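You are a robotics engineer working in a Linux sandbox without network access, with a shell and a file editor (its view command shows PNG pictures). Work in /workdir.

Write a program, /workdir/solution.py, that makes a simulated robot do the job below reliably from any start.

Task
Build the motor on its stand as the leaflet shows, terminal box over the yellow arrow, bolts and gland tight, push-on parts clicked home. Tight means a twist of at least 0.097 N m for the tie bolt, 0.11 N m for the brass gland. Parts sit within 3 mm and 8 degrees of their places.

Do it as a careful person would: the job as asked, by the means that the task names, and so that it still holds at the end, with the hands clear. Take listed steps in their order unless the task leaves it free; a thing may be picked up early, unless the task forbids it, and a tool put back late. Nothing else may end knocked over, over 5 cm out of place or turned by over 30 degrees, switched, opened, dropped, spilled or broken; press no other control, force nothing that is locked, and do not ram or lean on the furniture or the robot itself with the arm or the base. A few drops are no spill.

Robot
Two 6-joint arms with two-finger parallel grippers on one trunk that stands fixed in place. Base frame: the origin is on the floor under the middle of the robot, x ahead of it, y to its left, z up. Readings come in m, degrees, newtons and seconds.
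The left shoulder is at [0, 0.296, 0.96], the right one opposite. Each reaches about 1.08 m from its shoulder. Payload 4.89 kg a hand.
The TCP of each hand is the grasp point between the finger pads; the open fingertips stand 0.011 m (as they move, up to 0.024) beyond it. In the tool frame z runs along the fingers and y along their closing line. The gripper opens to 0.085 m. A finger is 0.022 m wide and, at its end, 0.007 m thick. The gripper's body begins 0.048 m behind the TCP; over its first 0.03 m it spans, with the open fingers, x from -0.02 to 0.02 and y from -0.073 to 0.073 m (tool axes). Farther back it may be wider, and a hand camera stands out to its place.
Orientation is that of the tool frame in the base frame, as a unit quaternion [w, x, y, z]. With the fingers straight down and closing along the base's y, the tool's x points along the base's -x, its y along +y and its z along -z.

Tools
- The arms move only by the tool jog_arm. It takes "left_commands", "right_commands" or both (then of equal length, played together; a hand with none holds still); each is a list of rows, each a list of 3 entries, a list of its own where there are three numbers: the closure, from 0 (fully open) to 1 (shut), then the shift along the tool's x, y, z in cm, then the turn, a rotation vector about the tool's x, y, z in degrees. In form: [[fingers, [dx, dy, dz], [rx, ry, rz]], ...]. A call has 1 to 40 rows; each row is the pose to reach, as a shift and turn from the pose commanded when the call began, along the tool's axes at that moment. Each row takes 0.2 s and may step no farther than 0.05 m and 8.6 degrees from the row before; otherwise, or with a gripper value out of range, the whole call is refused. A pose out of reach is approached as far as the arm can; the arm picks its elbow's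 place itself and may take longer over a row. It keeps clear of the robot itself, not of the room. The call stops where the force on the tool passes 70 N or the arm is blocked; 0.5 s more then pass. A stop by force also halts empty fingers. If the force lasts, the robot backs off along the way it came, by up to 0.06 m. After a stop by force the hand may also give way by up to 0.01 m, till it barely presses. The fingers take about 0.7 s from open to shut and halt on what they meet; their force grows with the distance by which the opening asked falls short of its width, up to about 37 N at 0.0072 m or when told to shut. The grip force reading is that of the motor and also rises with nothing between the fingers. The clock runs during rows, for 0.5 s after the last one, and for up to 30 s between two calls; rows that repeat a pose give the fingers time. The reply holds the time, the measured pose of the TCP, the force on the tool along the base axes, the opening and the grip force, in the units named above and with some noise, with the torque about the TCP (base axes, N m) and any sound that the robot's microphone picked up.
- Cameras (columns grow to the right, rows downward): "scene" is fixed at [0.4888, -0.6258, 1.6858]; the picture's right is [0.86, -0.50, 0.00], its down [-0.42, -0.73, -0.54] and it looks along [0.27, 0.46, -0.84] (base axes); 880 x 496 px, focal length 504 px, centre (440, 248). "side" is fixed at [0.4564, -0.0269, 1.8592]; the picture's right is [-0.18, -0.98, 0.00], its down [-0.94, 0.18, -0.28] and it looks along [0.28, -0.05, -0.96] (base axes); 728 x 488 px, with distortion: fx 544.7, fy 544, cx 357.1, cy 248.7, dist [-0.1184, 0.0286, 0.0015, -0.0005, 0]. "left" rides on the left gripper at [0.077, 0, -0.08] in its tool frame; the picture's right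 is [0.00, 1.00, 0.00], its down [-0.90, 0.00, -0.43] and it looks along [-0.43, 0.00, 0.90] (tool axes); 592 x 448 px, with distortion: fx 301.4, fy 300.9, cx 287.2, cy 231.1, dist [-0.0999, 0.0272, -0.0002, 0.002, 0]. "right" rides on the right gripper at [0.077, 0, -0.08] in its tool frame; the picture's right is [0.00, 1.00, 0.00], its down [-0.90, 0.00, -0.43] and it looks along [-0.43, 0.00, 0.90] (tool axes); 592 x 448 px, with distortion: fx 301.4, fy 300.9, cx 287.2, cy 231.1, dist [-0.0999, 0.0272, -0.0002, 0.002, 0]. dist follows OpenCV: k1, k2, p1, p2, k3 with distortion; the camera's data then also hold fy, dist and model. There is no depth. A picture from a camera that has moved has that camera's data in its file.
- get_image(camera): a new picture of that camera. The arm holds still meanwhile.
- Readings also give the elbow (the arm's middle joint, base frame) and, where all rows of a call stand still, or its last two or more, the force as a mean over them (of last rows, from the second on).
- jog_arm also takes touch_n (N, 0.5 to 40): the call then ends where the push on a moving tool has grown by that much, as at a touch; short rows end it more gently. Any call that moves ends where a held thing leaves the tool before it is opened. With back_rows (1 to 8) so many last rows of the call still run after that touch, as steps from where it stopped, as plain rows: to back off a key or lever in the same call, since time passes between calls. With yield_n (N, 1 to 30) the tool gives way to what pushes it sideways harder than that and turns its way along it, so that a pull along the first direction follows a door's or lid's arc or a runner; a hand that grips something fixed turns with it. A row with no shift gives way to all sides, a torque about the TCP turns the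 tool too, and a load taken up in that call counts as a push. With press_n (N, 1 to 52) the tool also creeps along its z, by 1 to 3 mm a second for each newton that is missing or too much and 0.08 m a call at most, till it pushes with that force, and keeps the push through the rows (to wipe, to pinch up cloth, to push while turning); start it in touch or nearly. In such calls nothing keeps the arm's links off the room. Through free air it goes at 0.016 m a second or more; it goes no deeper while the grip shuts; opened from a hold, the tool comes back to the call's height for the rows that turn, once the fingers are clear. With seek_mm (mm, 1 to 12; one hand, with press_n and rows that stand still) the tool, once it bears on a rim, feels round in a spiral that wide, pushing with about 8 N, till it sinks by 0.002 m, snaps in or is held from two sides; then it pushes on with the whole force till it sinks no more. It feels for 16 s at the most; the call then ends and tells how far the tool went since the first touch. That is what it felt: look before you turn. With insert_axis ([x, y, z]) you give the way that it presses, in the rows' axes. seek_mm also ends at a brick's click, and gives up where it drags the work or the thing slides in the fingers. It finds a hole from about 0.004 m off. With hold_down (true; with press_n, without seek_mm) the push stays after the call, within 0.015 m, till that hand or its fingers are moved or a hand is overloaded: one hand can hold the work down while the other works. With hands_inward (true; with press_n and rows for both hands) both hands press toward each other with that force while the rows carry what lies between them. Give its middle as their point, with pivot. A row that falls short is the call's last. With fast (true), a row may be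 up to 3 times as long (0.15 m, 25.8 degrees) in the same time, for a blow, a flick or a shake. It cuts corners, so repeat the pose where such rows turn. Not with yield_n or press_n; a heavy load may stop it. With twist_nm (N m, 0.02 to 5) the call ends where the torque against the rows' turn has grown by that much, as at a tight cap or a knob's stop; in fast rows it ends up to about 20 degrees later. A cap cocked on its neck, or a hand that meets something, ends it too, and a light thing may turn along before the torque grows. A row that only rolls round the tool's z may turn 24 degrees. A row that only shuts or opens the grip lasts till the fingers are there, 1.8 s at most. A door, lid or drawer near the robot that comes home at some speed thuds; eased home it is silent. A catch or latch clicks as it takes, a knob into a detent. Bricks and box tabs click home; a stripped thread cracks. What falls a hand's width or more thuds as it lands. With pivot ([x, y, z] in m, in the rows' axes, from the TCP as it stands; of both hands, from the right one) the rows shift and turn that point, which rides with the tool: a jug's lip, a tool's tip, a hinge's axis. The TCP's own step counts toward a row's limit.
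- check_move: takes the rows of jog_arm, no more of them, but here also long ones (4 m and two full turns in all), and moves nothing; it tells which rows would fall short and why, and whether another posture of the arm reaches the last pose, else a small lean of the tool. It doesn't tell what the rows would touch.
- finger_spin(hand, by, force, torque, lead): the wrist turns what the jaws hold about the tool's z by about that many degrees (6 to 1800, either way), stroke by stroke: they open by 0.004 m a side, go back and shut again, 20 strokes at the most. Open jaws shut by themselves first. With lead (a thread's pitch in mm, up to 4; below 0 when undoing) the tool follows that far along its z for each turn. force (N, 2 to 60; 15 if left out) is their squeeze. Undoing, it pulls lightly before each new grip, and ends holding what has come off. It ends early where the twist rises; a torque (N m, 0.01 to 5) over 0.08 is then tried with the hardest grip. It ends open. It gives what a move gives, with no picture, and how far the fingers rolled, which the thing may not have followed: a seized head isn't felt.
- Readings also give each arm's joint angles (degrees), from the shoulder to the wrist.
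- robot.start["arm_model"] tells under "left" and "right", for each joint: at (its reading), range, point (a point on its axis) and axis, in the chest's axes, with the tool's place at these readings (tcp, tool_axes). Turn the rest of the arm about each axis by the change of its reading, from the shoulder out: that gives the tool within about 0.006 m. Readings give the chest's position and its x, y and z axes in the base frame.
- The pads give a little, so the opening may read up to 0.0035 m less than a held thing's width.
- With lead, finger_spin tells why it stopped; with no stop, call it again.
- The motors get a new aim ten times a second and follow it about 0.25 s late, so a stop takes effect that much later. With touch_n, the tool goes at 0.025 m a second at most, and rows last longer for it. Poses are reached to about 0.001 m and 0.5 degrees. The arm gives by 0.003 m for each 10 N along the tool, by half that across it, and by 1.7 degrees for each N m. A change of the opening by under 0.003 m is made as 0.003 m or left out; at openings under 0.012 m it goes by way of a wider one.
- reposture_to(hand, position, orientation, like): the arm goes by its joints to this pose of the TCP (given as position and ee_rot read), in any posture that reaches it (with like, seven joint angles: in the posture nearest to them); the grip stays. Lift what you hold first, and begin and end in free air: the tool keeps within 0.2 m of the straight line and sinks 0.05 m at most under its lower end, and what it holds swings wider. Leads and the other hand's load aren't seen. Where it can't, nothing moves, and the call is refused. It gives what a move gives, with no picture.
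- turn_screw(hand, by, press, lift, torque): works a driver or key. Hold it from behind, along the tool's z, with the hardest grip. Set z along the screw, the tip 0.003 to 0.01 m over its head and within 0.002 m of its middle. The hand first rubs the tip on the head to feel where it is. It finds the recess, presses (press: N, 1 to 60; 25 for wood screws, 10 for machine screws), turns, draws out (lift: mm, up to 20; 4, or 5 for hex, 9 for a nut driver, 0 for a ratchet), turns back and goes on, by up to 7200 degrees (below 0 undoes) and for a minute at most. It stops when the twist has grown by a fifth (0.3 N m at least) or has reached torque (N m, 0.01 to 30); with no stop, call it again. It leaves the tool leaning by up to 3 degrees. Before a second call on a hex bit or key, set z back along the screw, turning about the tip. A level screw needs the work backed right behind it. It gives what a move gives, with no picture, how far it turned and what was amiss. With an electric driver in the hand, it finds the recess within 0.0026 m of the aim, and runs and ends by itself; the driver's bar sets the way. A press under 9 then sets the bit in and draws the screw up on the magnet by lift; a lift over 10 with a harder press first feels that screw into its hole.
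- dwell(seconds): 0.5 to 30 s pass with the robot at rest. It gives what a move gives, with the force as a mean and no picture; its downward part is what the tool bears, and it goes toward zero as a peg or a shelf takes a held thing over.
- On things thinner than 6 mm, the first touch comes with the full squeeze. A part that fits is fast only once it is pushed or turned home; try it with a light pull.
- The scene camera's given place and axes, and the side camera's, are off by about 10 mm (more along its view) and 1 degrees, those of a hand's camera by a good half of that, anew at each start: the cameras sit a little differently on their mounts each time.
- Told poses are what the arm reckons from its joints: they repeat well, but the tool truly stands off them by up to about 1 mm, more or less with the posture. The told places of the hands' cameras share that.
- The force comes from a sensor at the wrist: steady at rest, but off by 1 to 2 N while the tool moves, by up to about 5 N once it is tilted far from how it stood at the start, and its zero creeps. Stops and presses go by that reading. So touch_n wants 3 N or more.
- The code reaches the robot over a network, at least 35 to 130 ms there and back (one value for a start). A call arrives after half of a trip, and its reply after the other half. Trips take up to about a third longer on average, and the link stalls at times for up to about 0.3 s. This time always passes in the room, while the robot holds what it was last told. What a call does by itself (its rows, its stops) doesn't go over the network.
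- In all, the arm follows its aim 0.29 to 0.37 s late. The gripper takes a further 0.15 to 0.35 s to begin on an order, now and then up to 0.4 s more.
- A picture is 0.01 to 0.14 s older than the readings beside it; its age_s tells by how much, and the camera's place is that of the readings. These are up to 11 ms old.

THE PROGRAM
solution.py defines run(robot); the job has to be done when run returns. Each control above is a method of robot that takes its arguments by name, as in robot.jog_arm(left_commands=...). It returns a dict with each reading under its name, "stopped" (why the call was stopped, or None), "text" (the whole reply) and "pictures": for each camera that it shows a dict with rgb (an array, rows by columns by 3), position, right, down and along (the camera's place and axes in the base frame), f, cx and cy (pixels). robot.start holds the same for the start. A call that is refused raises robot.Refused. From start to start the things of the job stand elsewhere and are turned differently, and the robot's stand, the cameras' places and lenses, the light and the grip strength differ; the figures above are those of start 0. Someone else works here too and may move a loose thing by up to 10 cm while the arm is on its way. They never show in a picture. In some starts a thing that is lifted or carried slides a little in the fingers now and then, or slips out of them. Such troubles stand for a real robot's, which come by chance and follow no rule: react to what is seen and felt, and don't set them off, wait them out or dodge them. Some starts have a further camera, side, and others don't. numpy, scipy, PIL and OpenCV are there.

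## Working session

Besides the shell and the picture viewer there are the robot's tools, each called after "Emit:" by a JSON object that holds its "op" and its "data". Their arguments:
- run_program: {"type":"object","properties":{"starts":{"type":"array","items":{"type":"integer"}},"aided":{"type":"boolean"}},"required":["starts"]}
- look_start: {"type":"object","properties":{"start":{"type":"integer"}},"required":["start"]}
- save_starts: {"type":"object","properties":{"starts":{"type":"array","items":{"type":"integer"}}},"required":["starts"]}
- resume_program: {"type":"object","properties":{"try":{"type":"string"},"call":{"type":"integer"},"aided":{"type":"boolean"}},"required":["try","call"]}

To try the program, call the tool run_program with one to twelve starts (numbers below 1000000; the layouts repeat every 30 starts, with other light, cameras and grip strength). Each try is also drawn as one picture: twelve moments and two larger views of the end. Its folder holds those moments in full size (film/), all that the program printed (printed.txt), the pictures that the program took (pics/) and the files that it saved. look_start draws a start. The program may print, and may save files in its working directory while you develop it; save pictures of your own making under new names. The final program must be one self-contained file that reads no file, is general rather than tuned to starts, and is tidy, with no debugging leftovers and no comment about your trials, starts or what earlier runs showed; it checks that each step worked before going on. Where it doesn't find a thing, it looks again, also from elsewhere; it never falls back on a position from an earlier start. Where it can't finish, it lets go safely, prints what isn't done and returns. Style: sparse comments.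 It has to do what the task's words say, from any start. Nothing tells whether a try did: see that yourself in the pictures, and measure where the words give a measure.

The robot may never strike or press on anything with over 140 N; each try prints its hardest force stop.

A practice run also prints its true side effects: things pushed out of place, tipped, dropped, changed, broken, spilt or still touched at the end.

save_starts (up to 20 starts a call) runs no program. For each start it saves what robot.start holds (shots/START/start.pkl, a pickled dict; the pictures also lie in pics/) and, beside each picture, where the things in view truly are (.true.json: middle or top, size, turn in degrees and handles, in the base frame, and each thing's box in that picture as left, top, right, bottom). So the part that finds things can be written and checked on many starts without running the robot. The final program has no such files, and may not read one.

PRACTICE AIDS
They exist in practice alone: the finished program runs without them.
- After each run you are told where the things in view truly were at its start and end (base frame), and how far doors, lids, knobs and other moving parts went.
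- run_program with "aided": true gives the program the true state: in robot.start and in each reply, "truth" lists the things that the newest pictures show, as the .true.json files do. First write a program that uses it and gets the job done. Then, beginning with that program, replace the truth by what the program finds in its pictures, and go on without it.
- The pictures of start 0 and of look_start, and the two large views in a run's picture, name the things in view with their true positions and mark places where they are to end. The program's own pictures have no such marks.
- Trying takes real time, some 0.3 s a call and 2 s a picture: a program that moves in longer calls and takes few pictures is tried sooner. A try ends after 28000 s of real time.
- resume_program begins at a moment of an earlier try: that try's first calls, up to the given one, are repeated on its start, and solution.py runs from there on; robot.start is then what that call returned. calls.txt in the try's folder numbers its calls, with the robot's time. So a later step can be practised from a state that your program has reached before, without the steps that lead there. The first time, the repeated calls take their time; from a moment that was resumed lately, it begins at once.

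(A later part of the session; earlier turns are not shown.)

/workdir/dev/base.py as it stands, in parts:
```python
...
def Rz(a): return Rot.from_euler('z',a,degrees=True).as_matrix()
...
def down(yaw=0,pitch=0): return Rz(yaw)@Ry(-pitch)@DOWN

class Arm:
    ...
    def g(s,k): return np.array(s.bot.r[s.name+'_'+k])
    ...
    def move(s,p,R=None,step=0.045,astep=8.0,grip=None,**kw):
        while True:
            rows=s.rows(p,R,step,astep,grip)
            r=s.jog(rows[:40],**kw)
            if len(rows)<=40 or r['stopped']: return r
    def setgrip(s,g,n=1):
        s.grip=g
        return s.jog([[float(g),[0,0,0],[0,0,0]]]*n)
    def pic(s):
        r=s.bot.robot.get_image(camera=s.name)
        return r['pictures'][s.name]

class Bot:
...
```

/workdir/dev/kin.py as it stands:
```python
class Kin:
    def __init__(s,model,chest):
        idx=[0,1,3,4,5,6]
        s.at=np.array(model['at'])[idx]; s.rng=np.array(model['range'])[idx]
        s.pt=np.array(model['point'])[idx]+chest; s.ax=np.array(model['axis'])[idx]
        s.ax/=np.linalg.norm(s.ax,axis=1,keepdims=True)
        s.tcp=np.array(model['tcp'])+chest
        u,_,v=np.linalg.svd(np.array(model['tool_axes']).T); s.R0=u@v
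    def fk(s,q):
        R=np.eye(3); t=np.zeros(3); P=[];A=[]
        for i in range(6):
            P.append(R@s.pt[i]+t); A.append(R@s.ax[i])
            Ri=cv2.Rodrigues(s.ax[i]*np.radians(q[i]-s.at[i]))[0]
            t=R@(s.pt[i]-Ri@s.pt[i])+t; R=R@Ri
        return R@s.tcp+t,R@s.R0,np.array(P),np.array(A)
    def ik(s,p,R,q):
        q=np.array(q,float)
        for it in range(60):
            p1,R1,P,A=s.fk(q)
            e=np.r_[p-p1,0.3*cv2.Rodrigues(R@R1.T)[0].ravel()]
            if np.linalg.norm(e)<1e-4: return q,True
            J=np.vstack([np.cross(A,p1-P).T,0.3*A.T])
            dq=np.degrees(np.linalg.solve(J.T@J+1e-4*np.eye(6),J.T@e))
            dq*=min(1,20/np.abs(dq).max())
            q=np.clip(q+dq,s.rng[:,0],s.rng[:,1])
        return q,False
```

View /workdir/tmp/o0.png

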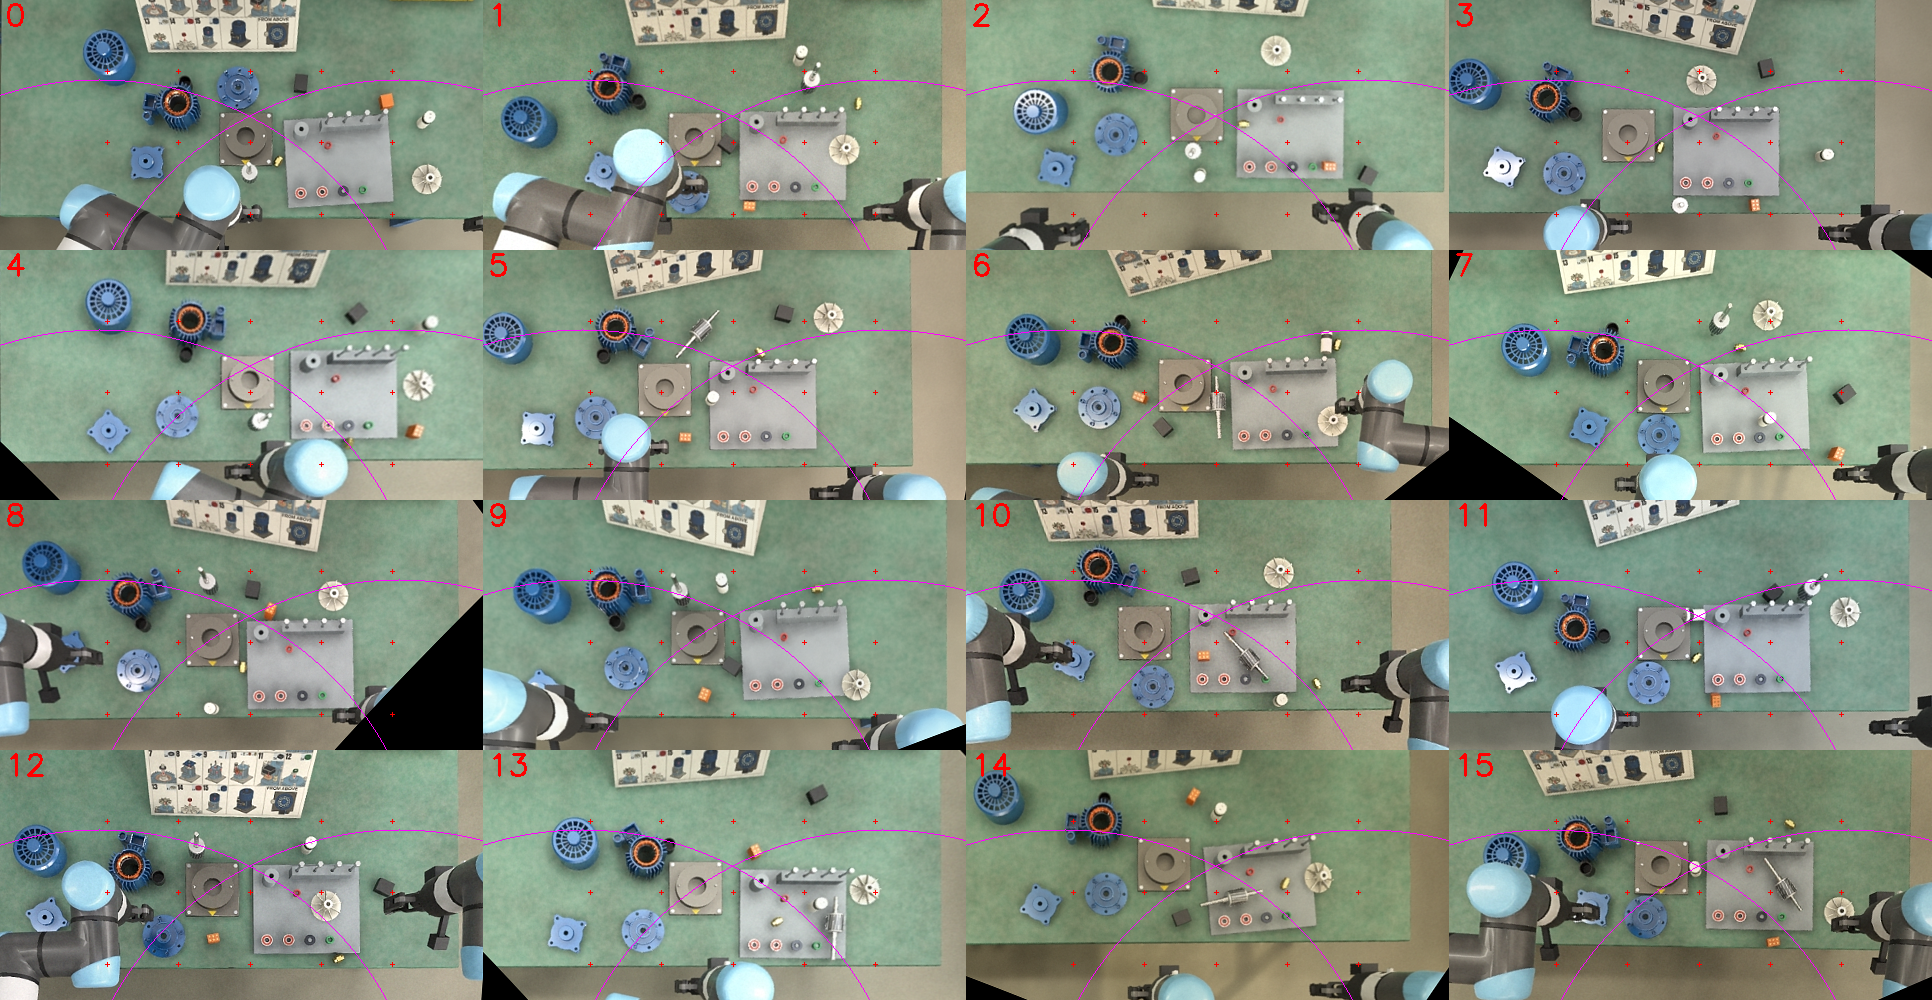

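View /workdir/tmp/o1.png

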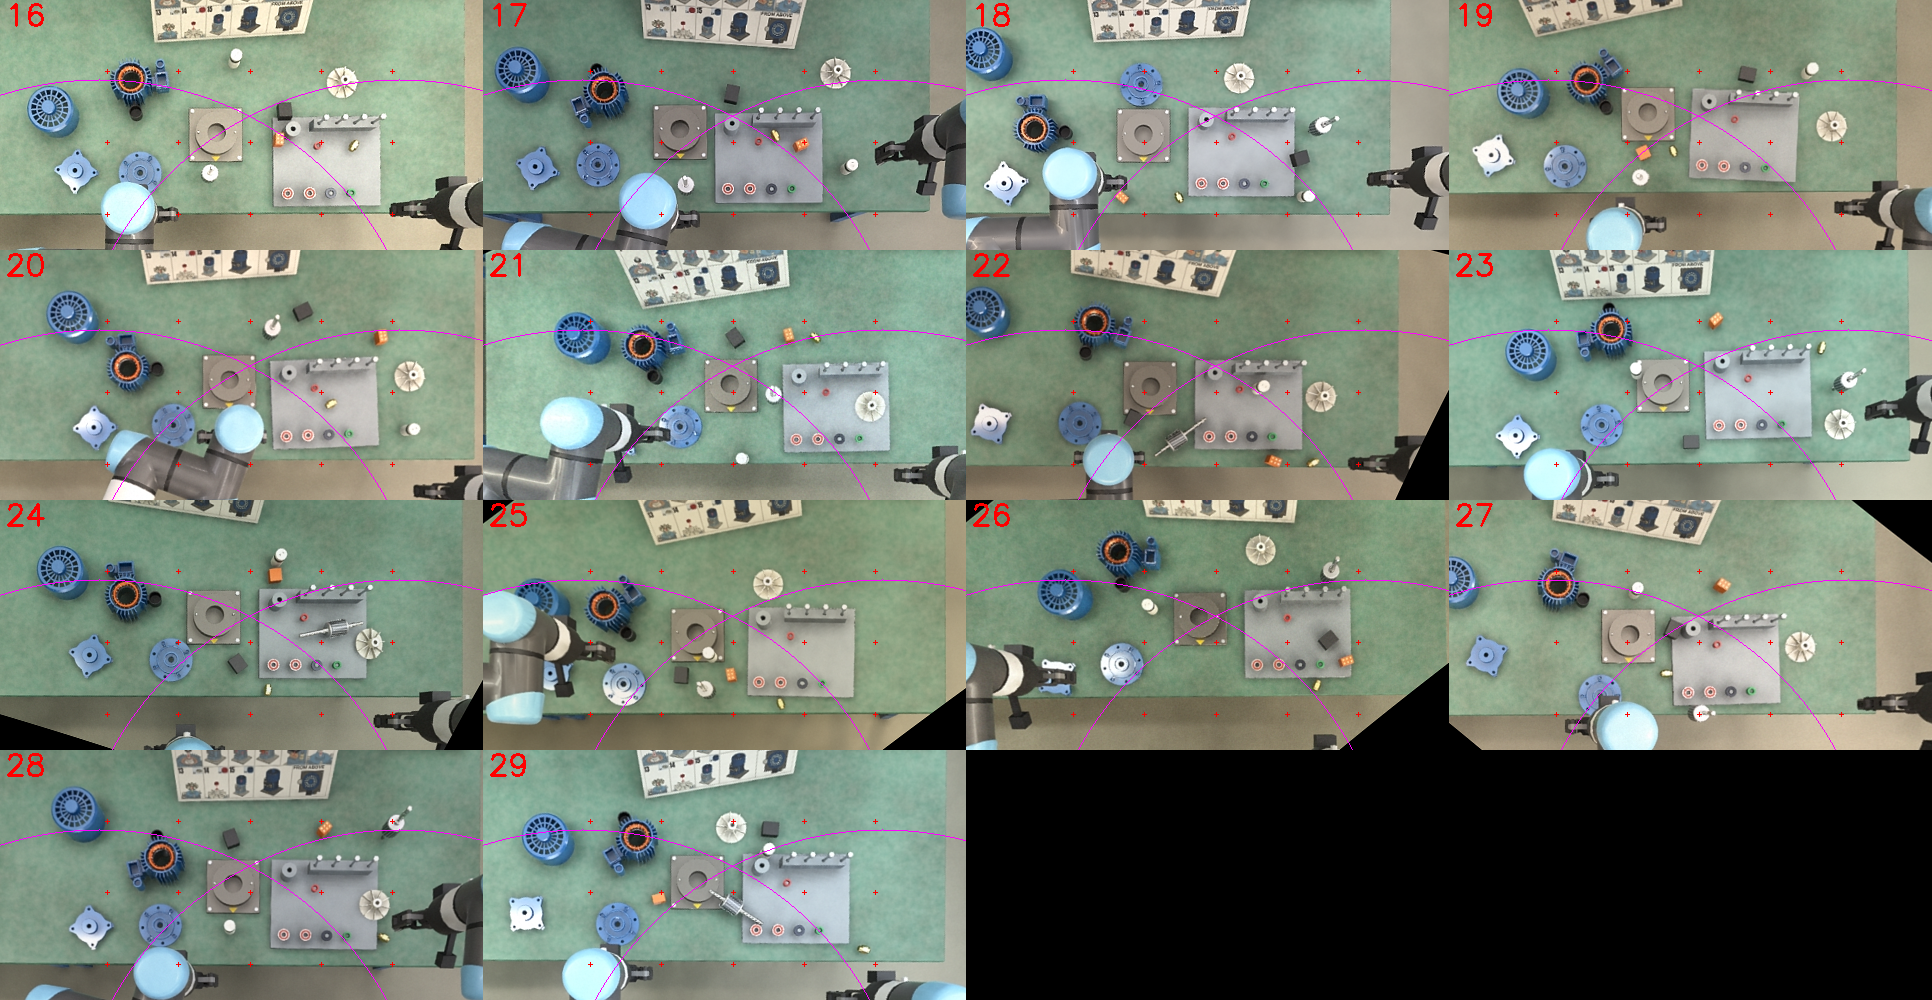

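```bash
cd /workdir; cat >> dev/base.py <<'E'

CAM_T=np.array([0.077,0,-0.08])
def jq(arm): return np.array(arm.g('joint angles'))[[0,1,3,4,5,6]]
def look_pose(target,dist,az,el,lead=6):
    R=down(az,90-el-25.5+lead)
    d=Rz(az)@np.array([np.cos(np.radians(el)),0,-np.sin(np.radians(el))])
    cam=np.array(target)-d*dist
    return cam-R@CAM_T,R
def save_pic(arm,name):
    p=arm.pic()
    p=dict(p); p['tp']=arm.p; p['tR']=arm.R; p['open']=float(arm.g('opening')); p['hand']=arm.name
    pickle.dump(p,open(name+'.pkl','wb'))
    return p
E
cat > dev/e2.py <<'E'
def run(robot):
    b=Bot(robot); L=b.L; Rr=b.Rr
    ch=np.array(robot.start['chest position'])
    K={a:Kin(robot.start['arm_model'][a.name],ch) for a in (L,Rr)}
    T={}
    for t in robot.start['truth']: T.setdefault(t['name'],[]).append(t)
    print(robot.start['truth'])
    def tour(arm,name,target,views,safe=1.0):
        for i,(dist,az,el) in enumerate(views):
            p,R=look_pose(target,dist,az,el)
            q,ok=K[arm].ik(p,R,jq(arm))
            if not ok: print('skip',name,i); continue
            if i==0:
                arm.move([*arm.p[:2],safe]); arm.move([*p[:2],safe],R)
            else:
                arm.move((arm.p+p)/2+[0,0,0.04],Rot.from_matrix([arm.R,R]).mean().as_matrix())
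            r=arm.move(p,R)
            if r['stopped'] or np.linalg.norm(arm.p-p)>0.003: print(name,i,r['stopped'],arm.p-p)
            arm.setgrip(0.)
            save_pic(arm,f'{name}_{i}')
    Rr.move([0.5,-0.55,1.05])
    V=lambda d:[(d,0,90),(d,0,60),(d,0,38),(d,-60,50),(d,60,50)]
    c=lambda n,i=0:np.array(T[n][i]['centre'])
    tour(L,'flange',c('motor flange'),V(0.16))
    tour(L,'shield',c('rear shield'),V(0.15))
    tour(L,'stator',c('stator frame')+[0,0,0.02],V(0.19)+[(0.19,-100,50),(0.19,100,50)])
    tour(L,'cowl',[1.0,0.49,0.77],[(0.2,0,70),(0.2,0,50),(0.2,0,30),(0.2,-40,40)])
    tour(L,'stand',[0.83,0.06,0.745],V(0.18))
    L.move([*L.p[:2],1.05]); L.move([0.5,0.45,1.05],down())
    tour(Rr,'bearing',c('sealed bearing',1),V(0.14))
    tour(Rr,'seal',(c('shaft seal')+c('preload washer'))/2,V(0.14))
    tour(Rr,'gland',c('brass gland'),V(0.15))
    tour(Rr,'cap',c('motor capacitor'),V(0.16))
    tour(Rr,'fan',[0.835,-0.445,0.74],V(0.16)[:4])
    tour(Rr,'block',c('terminal block'),[(0.16,0,80),(0.16,0,60),(0.17,40,40)])
    tour(Rr,'bolts',c('tie bolt',1)+[0,0,0.02],V(0.19)[:3])
    tour(Rr,'holder',[0.83,-0.14,0.75],[(0.18,0,90),(0.18,0,50)])
    tour(Rr,'rotor',c('small rotor'),[(0.22,10,30),(0.25,10,50)],safe=1.05)
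    tour(Rr,'lid',c('terminal box lid'),[(0.2,10,60)],safe=1.05)
E
cat dev/base.py dev/kin.py dev/e2.py > solution.py
```

```text
(no output)
```

Emit:
{"op": "run_program", "data": {"starts": [20], "aided": true}}

```text
start 20: the program ran to its end; ended at 249 s after 223 calls; force stops 0; side effects: none; picture: runs/004_start20/film.png
truly, at the start (base frame, m): motor flange middle [0.698, 0.207, 0.735], turned 166.0 degrees; stator frame middle [0.87, 0.307, 0.765], turned 95.0 degrees; rear shield middle [0.691, 0.425, 0.738], turned -133.0 degrees; small rotor middle [0.944, -0.059, 0.813], turned 33.0 degrees; sealed bearing middle [0.665, -0.106, 0.752], turned -88.0 degrees; sealed bearing middle [0.667, -0.166, 0.752], turned -88.0 degrees; preload washer middle [0.67, -0.226, 0.749], turned -88.0 degrees; shaft seal middle [0.672, -0.281, 0.751], turned -88.0 degrees; motor capacitor middle [0.683, -0.45, 0.753], turned 111.0 degrees; terminal block middle [0.941, -0.373, 0.742], turned 9.0 degrees; tie bolt middle [0.853, -0.179, 0.784], turned -88.0 degrees; tie bolt middle [0.855, -0.227, 0.784], turned -88.0 degrees; tie bolt middle [0.857, -0.275, 0.784], turned -88.0 degrees; tie bolt middle [0.859, -0.323, 0.784], turned -88.0 degrees; brass gland middle [0.756, -0.233, 0.745], turned 29.0 degrees; terminal box lid middle [1.015, -0.157, 0.736], turned 116.0 degrees
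truly, at the end (base frame, m): motor flange middle [0.698, 0.207, 0.735], turned 166.0 degrees; stator frame middle [0.87, 0.307, 0.765], turned 95.0 degrees; rear shield middle [0.691, 0.425, 0.738], turned -133.0 degrees; small rotor middle [0.944, -0.059, 0.813], turned 33.0 degrees; sealed bearing middle [0.665, -0.106, 0.752], turned -88.0 degrees; sealed bearing middle [0.667, -0.166, 0.752], turned -88.0 degrees; preload washer middle [0.67, -0.226, 0.749], turned -88.0 degrees; shaft seal middle [0.672, -0.281, 0.751], turned -88.0 degrees; motor capacitor middle [0.683, -0.45, 0.753], turned 111.0 degrees; terminal block middle [0.941, -0.373, 0.742], turned 9.0 degrees; tie bolt middle [0.853, -0.179, 0.784], turned -88.0 degrees; tie bolt middle [0.855, -0.227, 0.784], turned -88.0 degrees; tie bolt middle [0.857, -0.275, 0.784], turned -88.0 degrees; tie bolt middle [0.859, -0.323, 0.784], turned -88.0 degrees; brass gland middle [0.756, -0.233, 0.745], turned 29.0 degrees; terminal box lid middle [1.015, -0.157, 0.736], turned 116.0 degrees
[{'name': 'motor flange', 'centre': [0.698, 0.207, 0.735], 'size': [0.12, 0.12, 0.02], 'yaw': 166.0, 'tilt': 0, 'foot_top_z': [0.725, 0.745]}, {'name': 'stator frame', 'centre': [0.87, 0.307, 0.765], 'size': [0.146, 0.153, 0.08], 'yaw': 95.0, 'tilt': 0, 'foot_top_z': [0.725, 0.805]}, {'name': 'rear shield', 'centre': [0.691, 0.425, 0.738], 'size': [0.096, 0.096, 0.026], 'yaw': -133.0, 'tilt': 0, 'foot_top_z': [0.725, 0.751]}, {'name': 'small rotor', 'centre': [0.944, -0.059, 0.813], 'size': [0.044, 0.044, 0.175], 'yaw': 33.0, 'tilt': 0, 'foot_top_z': [0.725, 0.9]}, {'name': 'sealed bearing', 'centre': [0.665, -0.106, 0.752], 'size': [0.032, 0.032, 0.01], 'yaw': -88.0, 'tilt': 0, 'foot_top_z': [0.747, 0.757]}, {'name':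 'sealed bearing', 'centre': [0.667, -0.166, 0.752], 'size': [0.032, 0.032, 0.01], 'yaw': -88.0, 'tilt': 0, 'foot_top_z': [0.747, 0.757]}, {'name': 'preload washer', 'centre': [0.67, -0.226, 0.749], 'size': [0.03, 0.03, 0.004], 'yaw': -88.0, 'tilt': 0, 'foot_top_z': [0.747, 0.751]}, {'name': 'shaft seal', 'centre': [0.672, -0.281, 0.751], 'size': [0.022, 0.022, 0.008], 'yaw': -88.0, 'tilt': 0, 'foot_top_z': [0.747, 0.755]}, {'name': 'motor capacitor', 'centre': [0.683, -0.45, 0.753], 'size': [0.03, 0.03, 0.056], 'yaw': 111.0, 'tilt': 0, 'foot_top_z': [0.725, 0.781]}, {'name': 'terminal block', 'centre': [0.941, -0.373, 0.742], 'size': [0.032, 0.022, 0.034], 'yaw': 9.0, 'tilt': 0, 'foot_top_z': [0.725, 0.759]}, {'name': 'tie bolt', 'centre': [0.853, -0.179, 0.784], 'size': [0.015, 0.013, 0.099], 'yaw': -88.0, 'tilt': 0, 'foot_top_z': [0.735, 0.834]}, {'name': 'tie bolt', 'centre': [0.855, -0.227, 0.784], 'size': [0.015, 0.013, 0.099], 'yaw': -88.0, 'tilt': 0, 'foot_top_z': [0.735, 0.834]}, {'name': 'tie bolt', 'centre': [0.857, -0.275, 0.784], 'size': [0.015, 0.013, 0.099], 'yaw': -88.0, 'tilt': 0, 'foot_top_z': [0.735, 0.834]}, {'name': 'tie bolt', 'centre': [0.859, -0.323, 0.784], 'size': [0.015, 0.013, 0.099], 'yaw': -88.0, 'tilt': 0, 'foot_top_z': [0.735, 0.834]}, {'name': 'brass gland', 'centre': [0.756, -0.233, 0.745], 'size': [0.023, 0.02, 0.031], 'yaw': 29.0, 'tilt': 90, 'foot_top_z': [0.735, 0.755]}, {'name': 'terminal box lid', 'centre': [1.015, -0.157, 0.736], 'size': [0.044, 0.036, 0.022], 'yaw': 116.0, 'tilt': 0, 'foot_top_z': [0.725, 0.747]}]
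skip stator 0
skip stator 6
skip cowl 0
skip stand 0
skip block 0
skip bolts 0
skip holder 0
skip lid 0
```

```bash
cd /workdir; ls runs/004_start20 | tr '\n' ' '; cat > tmp/mont.py <<'E'
import sys,pickle,cv2,numpy as np,glob
def load(f):
    if f.endswith('.pkl'): return pickle.load(open(f,'rb'))['rgb'][...,::-1]
    return cv2.imread(f)
def mont(files,out,cols=3,crop=None,scale=1.0,flip=True):
    ims=[]
    for f in files:
        im=load(f)
        if crop: im=im[crop[1]:crop[3],crop[0]:crop[2]]
        if flip: im=im[::-1,::-1]
        im=cv2.resize(np.ascontiguousarray(im),None,fx=scale,fy=scale,interpolation=cv2.INTER_CUBIC)
        cv2.putText(im,f.split('/')[-1][:-4],(4,16),0,0.55,(0,255,255),1); ims.append(im)
    while len(ims)%cols: ims.append(np.zeros_like(ims[0]))
    cv2.imwrite(out,np.vstack([np.hstack(ims[i:i+cols]) for i in range(0,len(ims),cols)]))
if __name__=='__main__':
    import argparse
    a=argparse.ArgumentParser(); a.add_argument('files',nargs='+'); a.add_argument('-o',default='tmp/a.png'); a.add_argument('-c',type=int,default=3); a.add_argument('-r',default=None); a.add_argument('-s',type=float,default=1); a.add_argument('-n',action='store_true')
    a=a.parse_args(); mont(a.files,a.o,a.c,[int(x) for x in a.r.split(',')] if a.r else None,a.s,not a.n)
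E
R=runs/004_start20; python3 tmp/mont.py $R/flange_[012].pkl $R/shield_[012].pkl -r 140,110,440,400 -s 2.1;  python3 tmp/mont.py $R/stator_*.pkl $R/cowl_2.pkl -r 110,90,470,420 -s 1.8 -o tmp/b.png
```

```text
bearing_0.pkl bearing_1.pkl bearing_2.pkl bearing_3.pkl bearing_4.pkl block_1.pkl block_2.pkl bolts_1.pkl bolts_2.pkl calls.txt cap_0.pkl cap_1.pkl cap_2.pkl cap_3.pkl cap_4.pkl cowl_1.pkl cowl_2.pkl cowl_3.pkl fan_0.pkl fan_1.pkl fan_2.pkl fan_3.pkl film film.png flange_0.pkl flange_1.pkl flange_2.pkl flange_3.pkl flange_4.pkl gland_0.pkl gland_1.pkl gland_2.pkl gland_3.pkl gland_4.pkl holder_1.pkl pics printed.txt rotor_0.pkl rotor_1.pkl seal_0.pkl seal_1.pkl seal_2.pkl seal_3.pkl seal_4.pkl shield_0.pkl shield_1.pkl shield_2.pkl shield_3.pkl shield_4.pkl solution.py stand_1.pkl stand_2.pkl stand_3.pkl stand_4.pkl stator_1.pkl stator_2.pkl stator_3.pkl stator_4.pkl stator_5.pkl 
```

View /workdir/tmp/a.png

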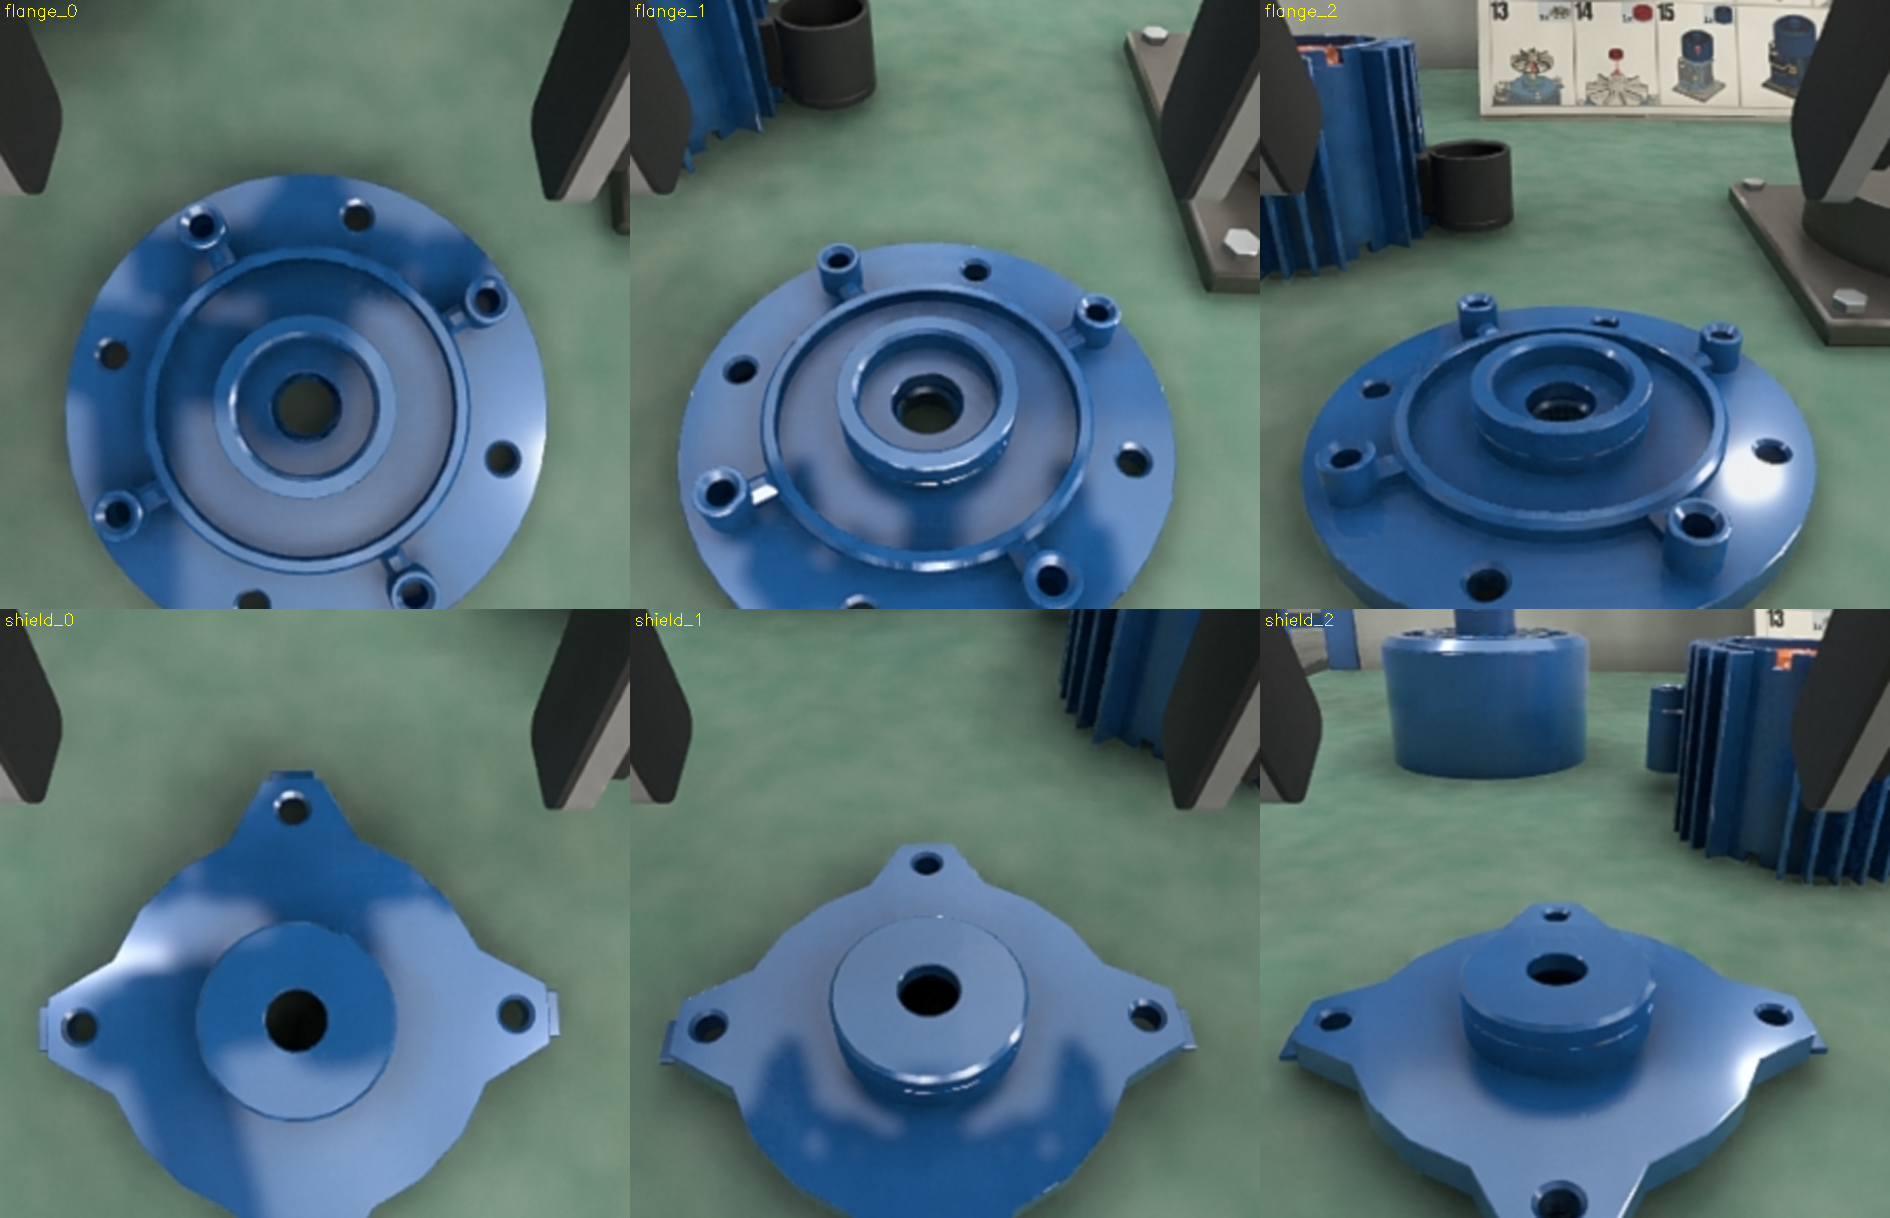

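View /workdir/tmp/b.png

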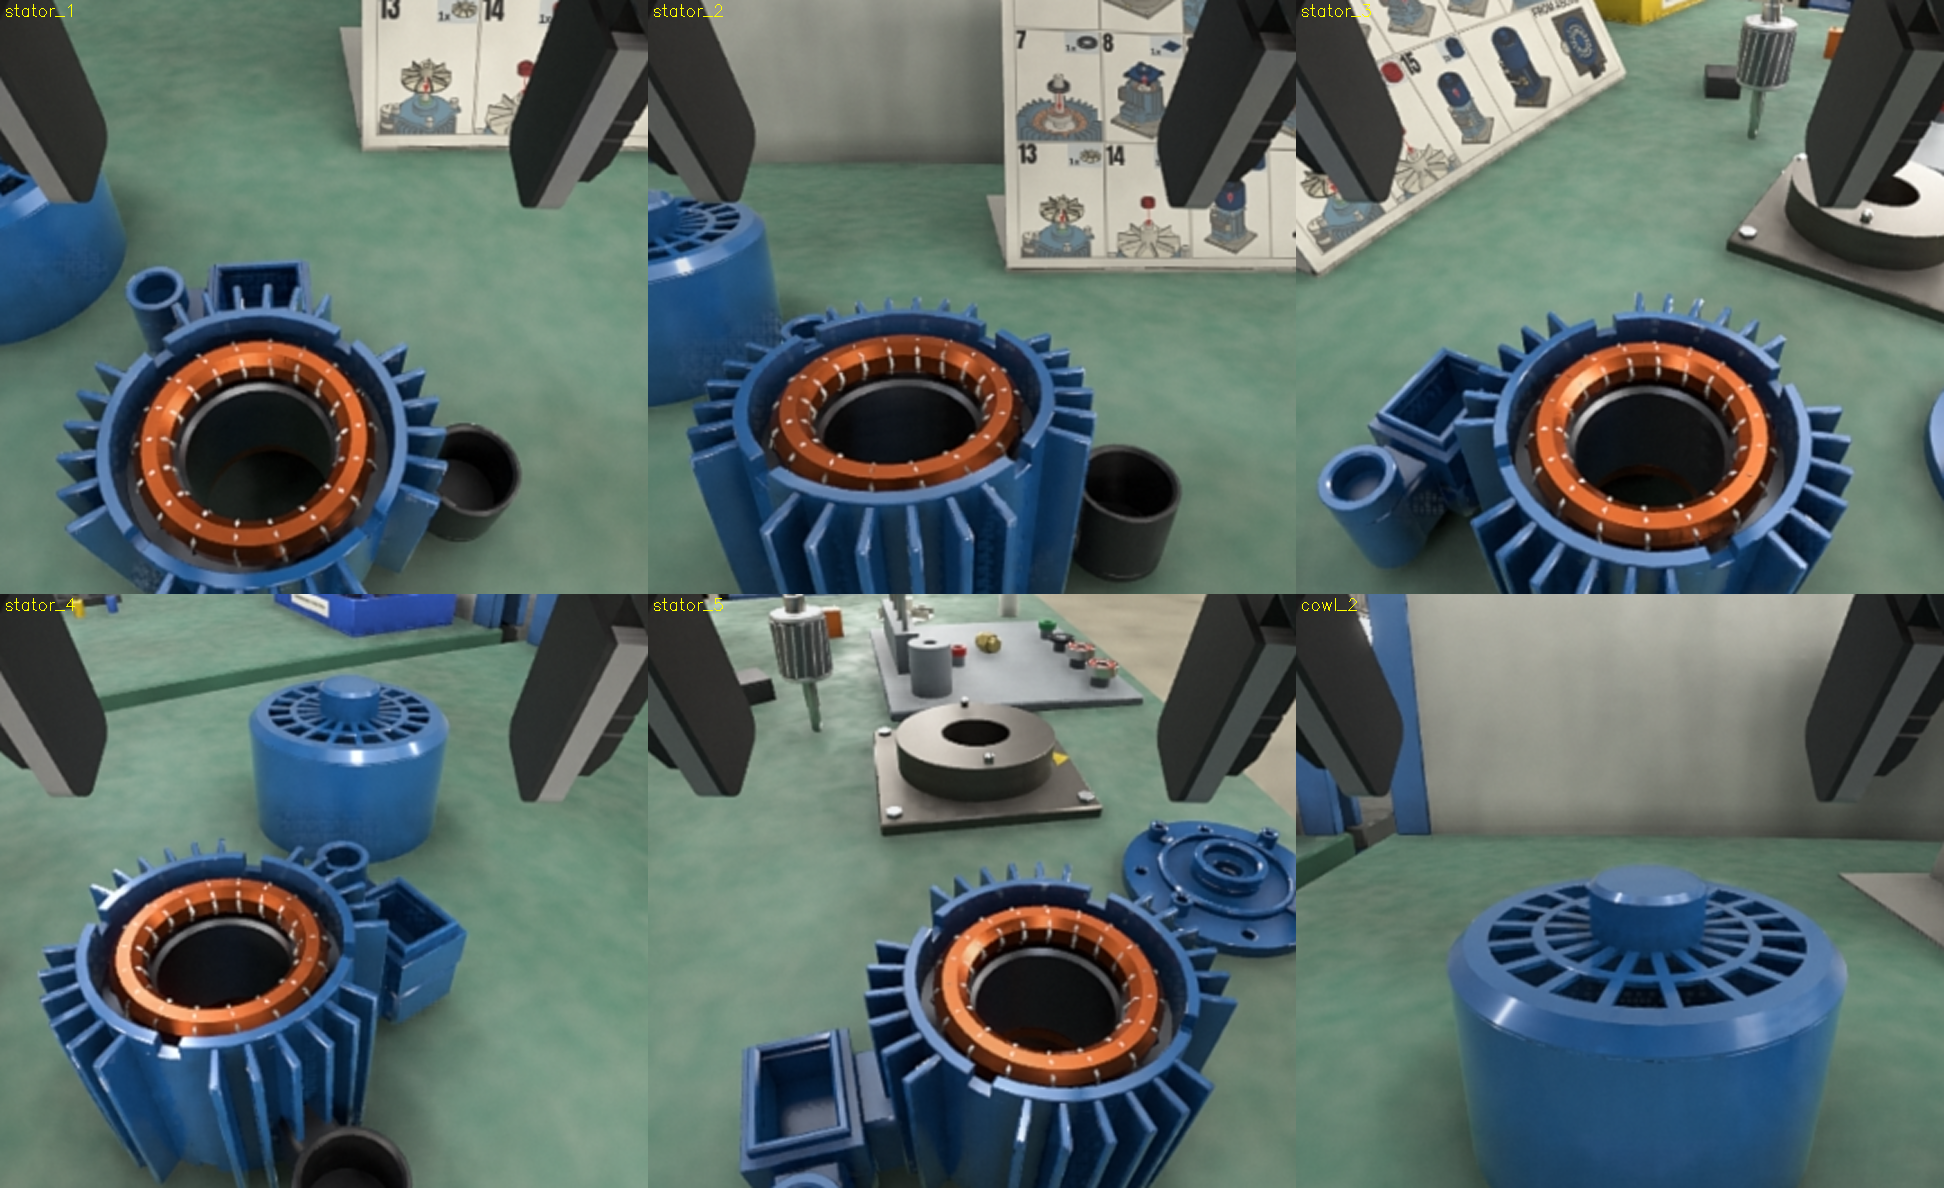

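```bash
cd /workdir; R=runs/004_start20; python3 tmp/mont.py $R/stand_[12].pkl $R/bearing_[12].pkl $R/seal_[12].pkl $R/holder_1.pkl $R/bolts_[12].pkl -r 100,130,470,370 -s 1.7;  python3 tmp/mont.py $R/gland_[0134].pkl $R/cap_[12].pkl $R/fan_[012].pkl $R/block_[12].pkl $R/rotor_0.pkl -r 190,160,390,360 -s 2.4 -c 4 -o tmp/b.png
```

```text
(no output)
```

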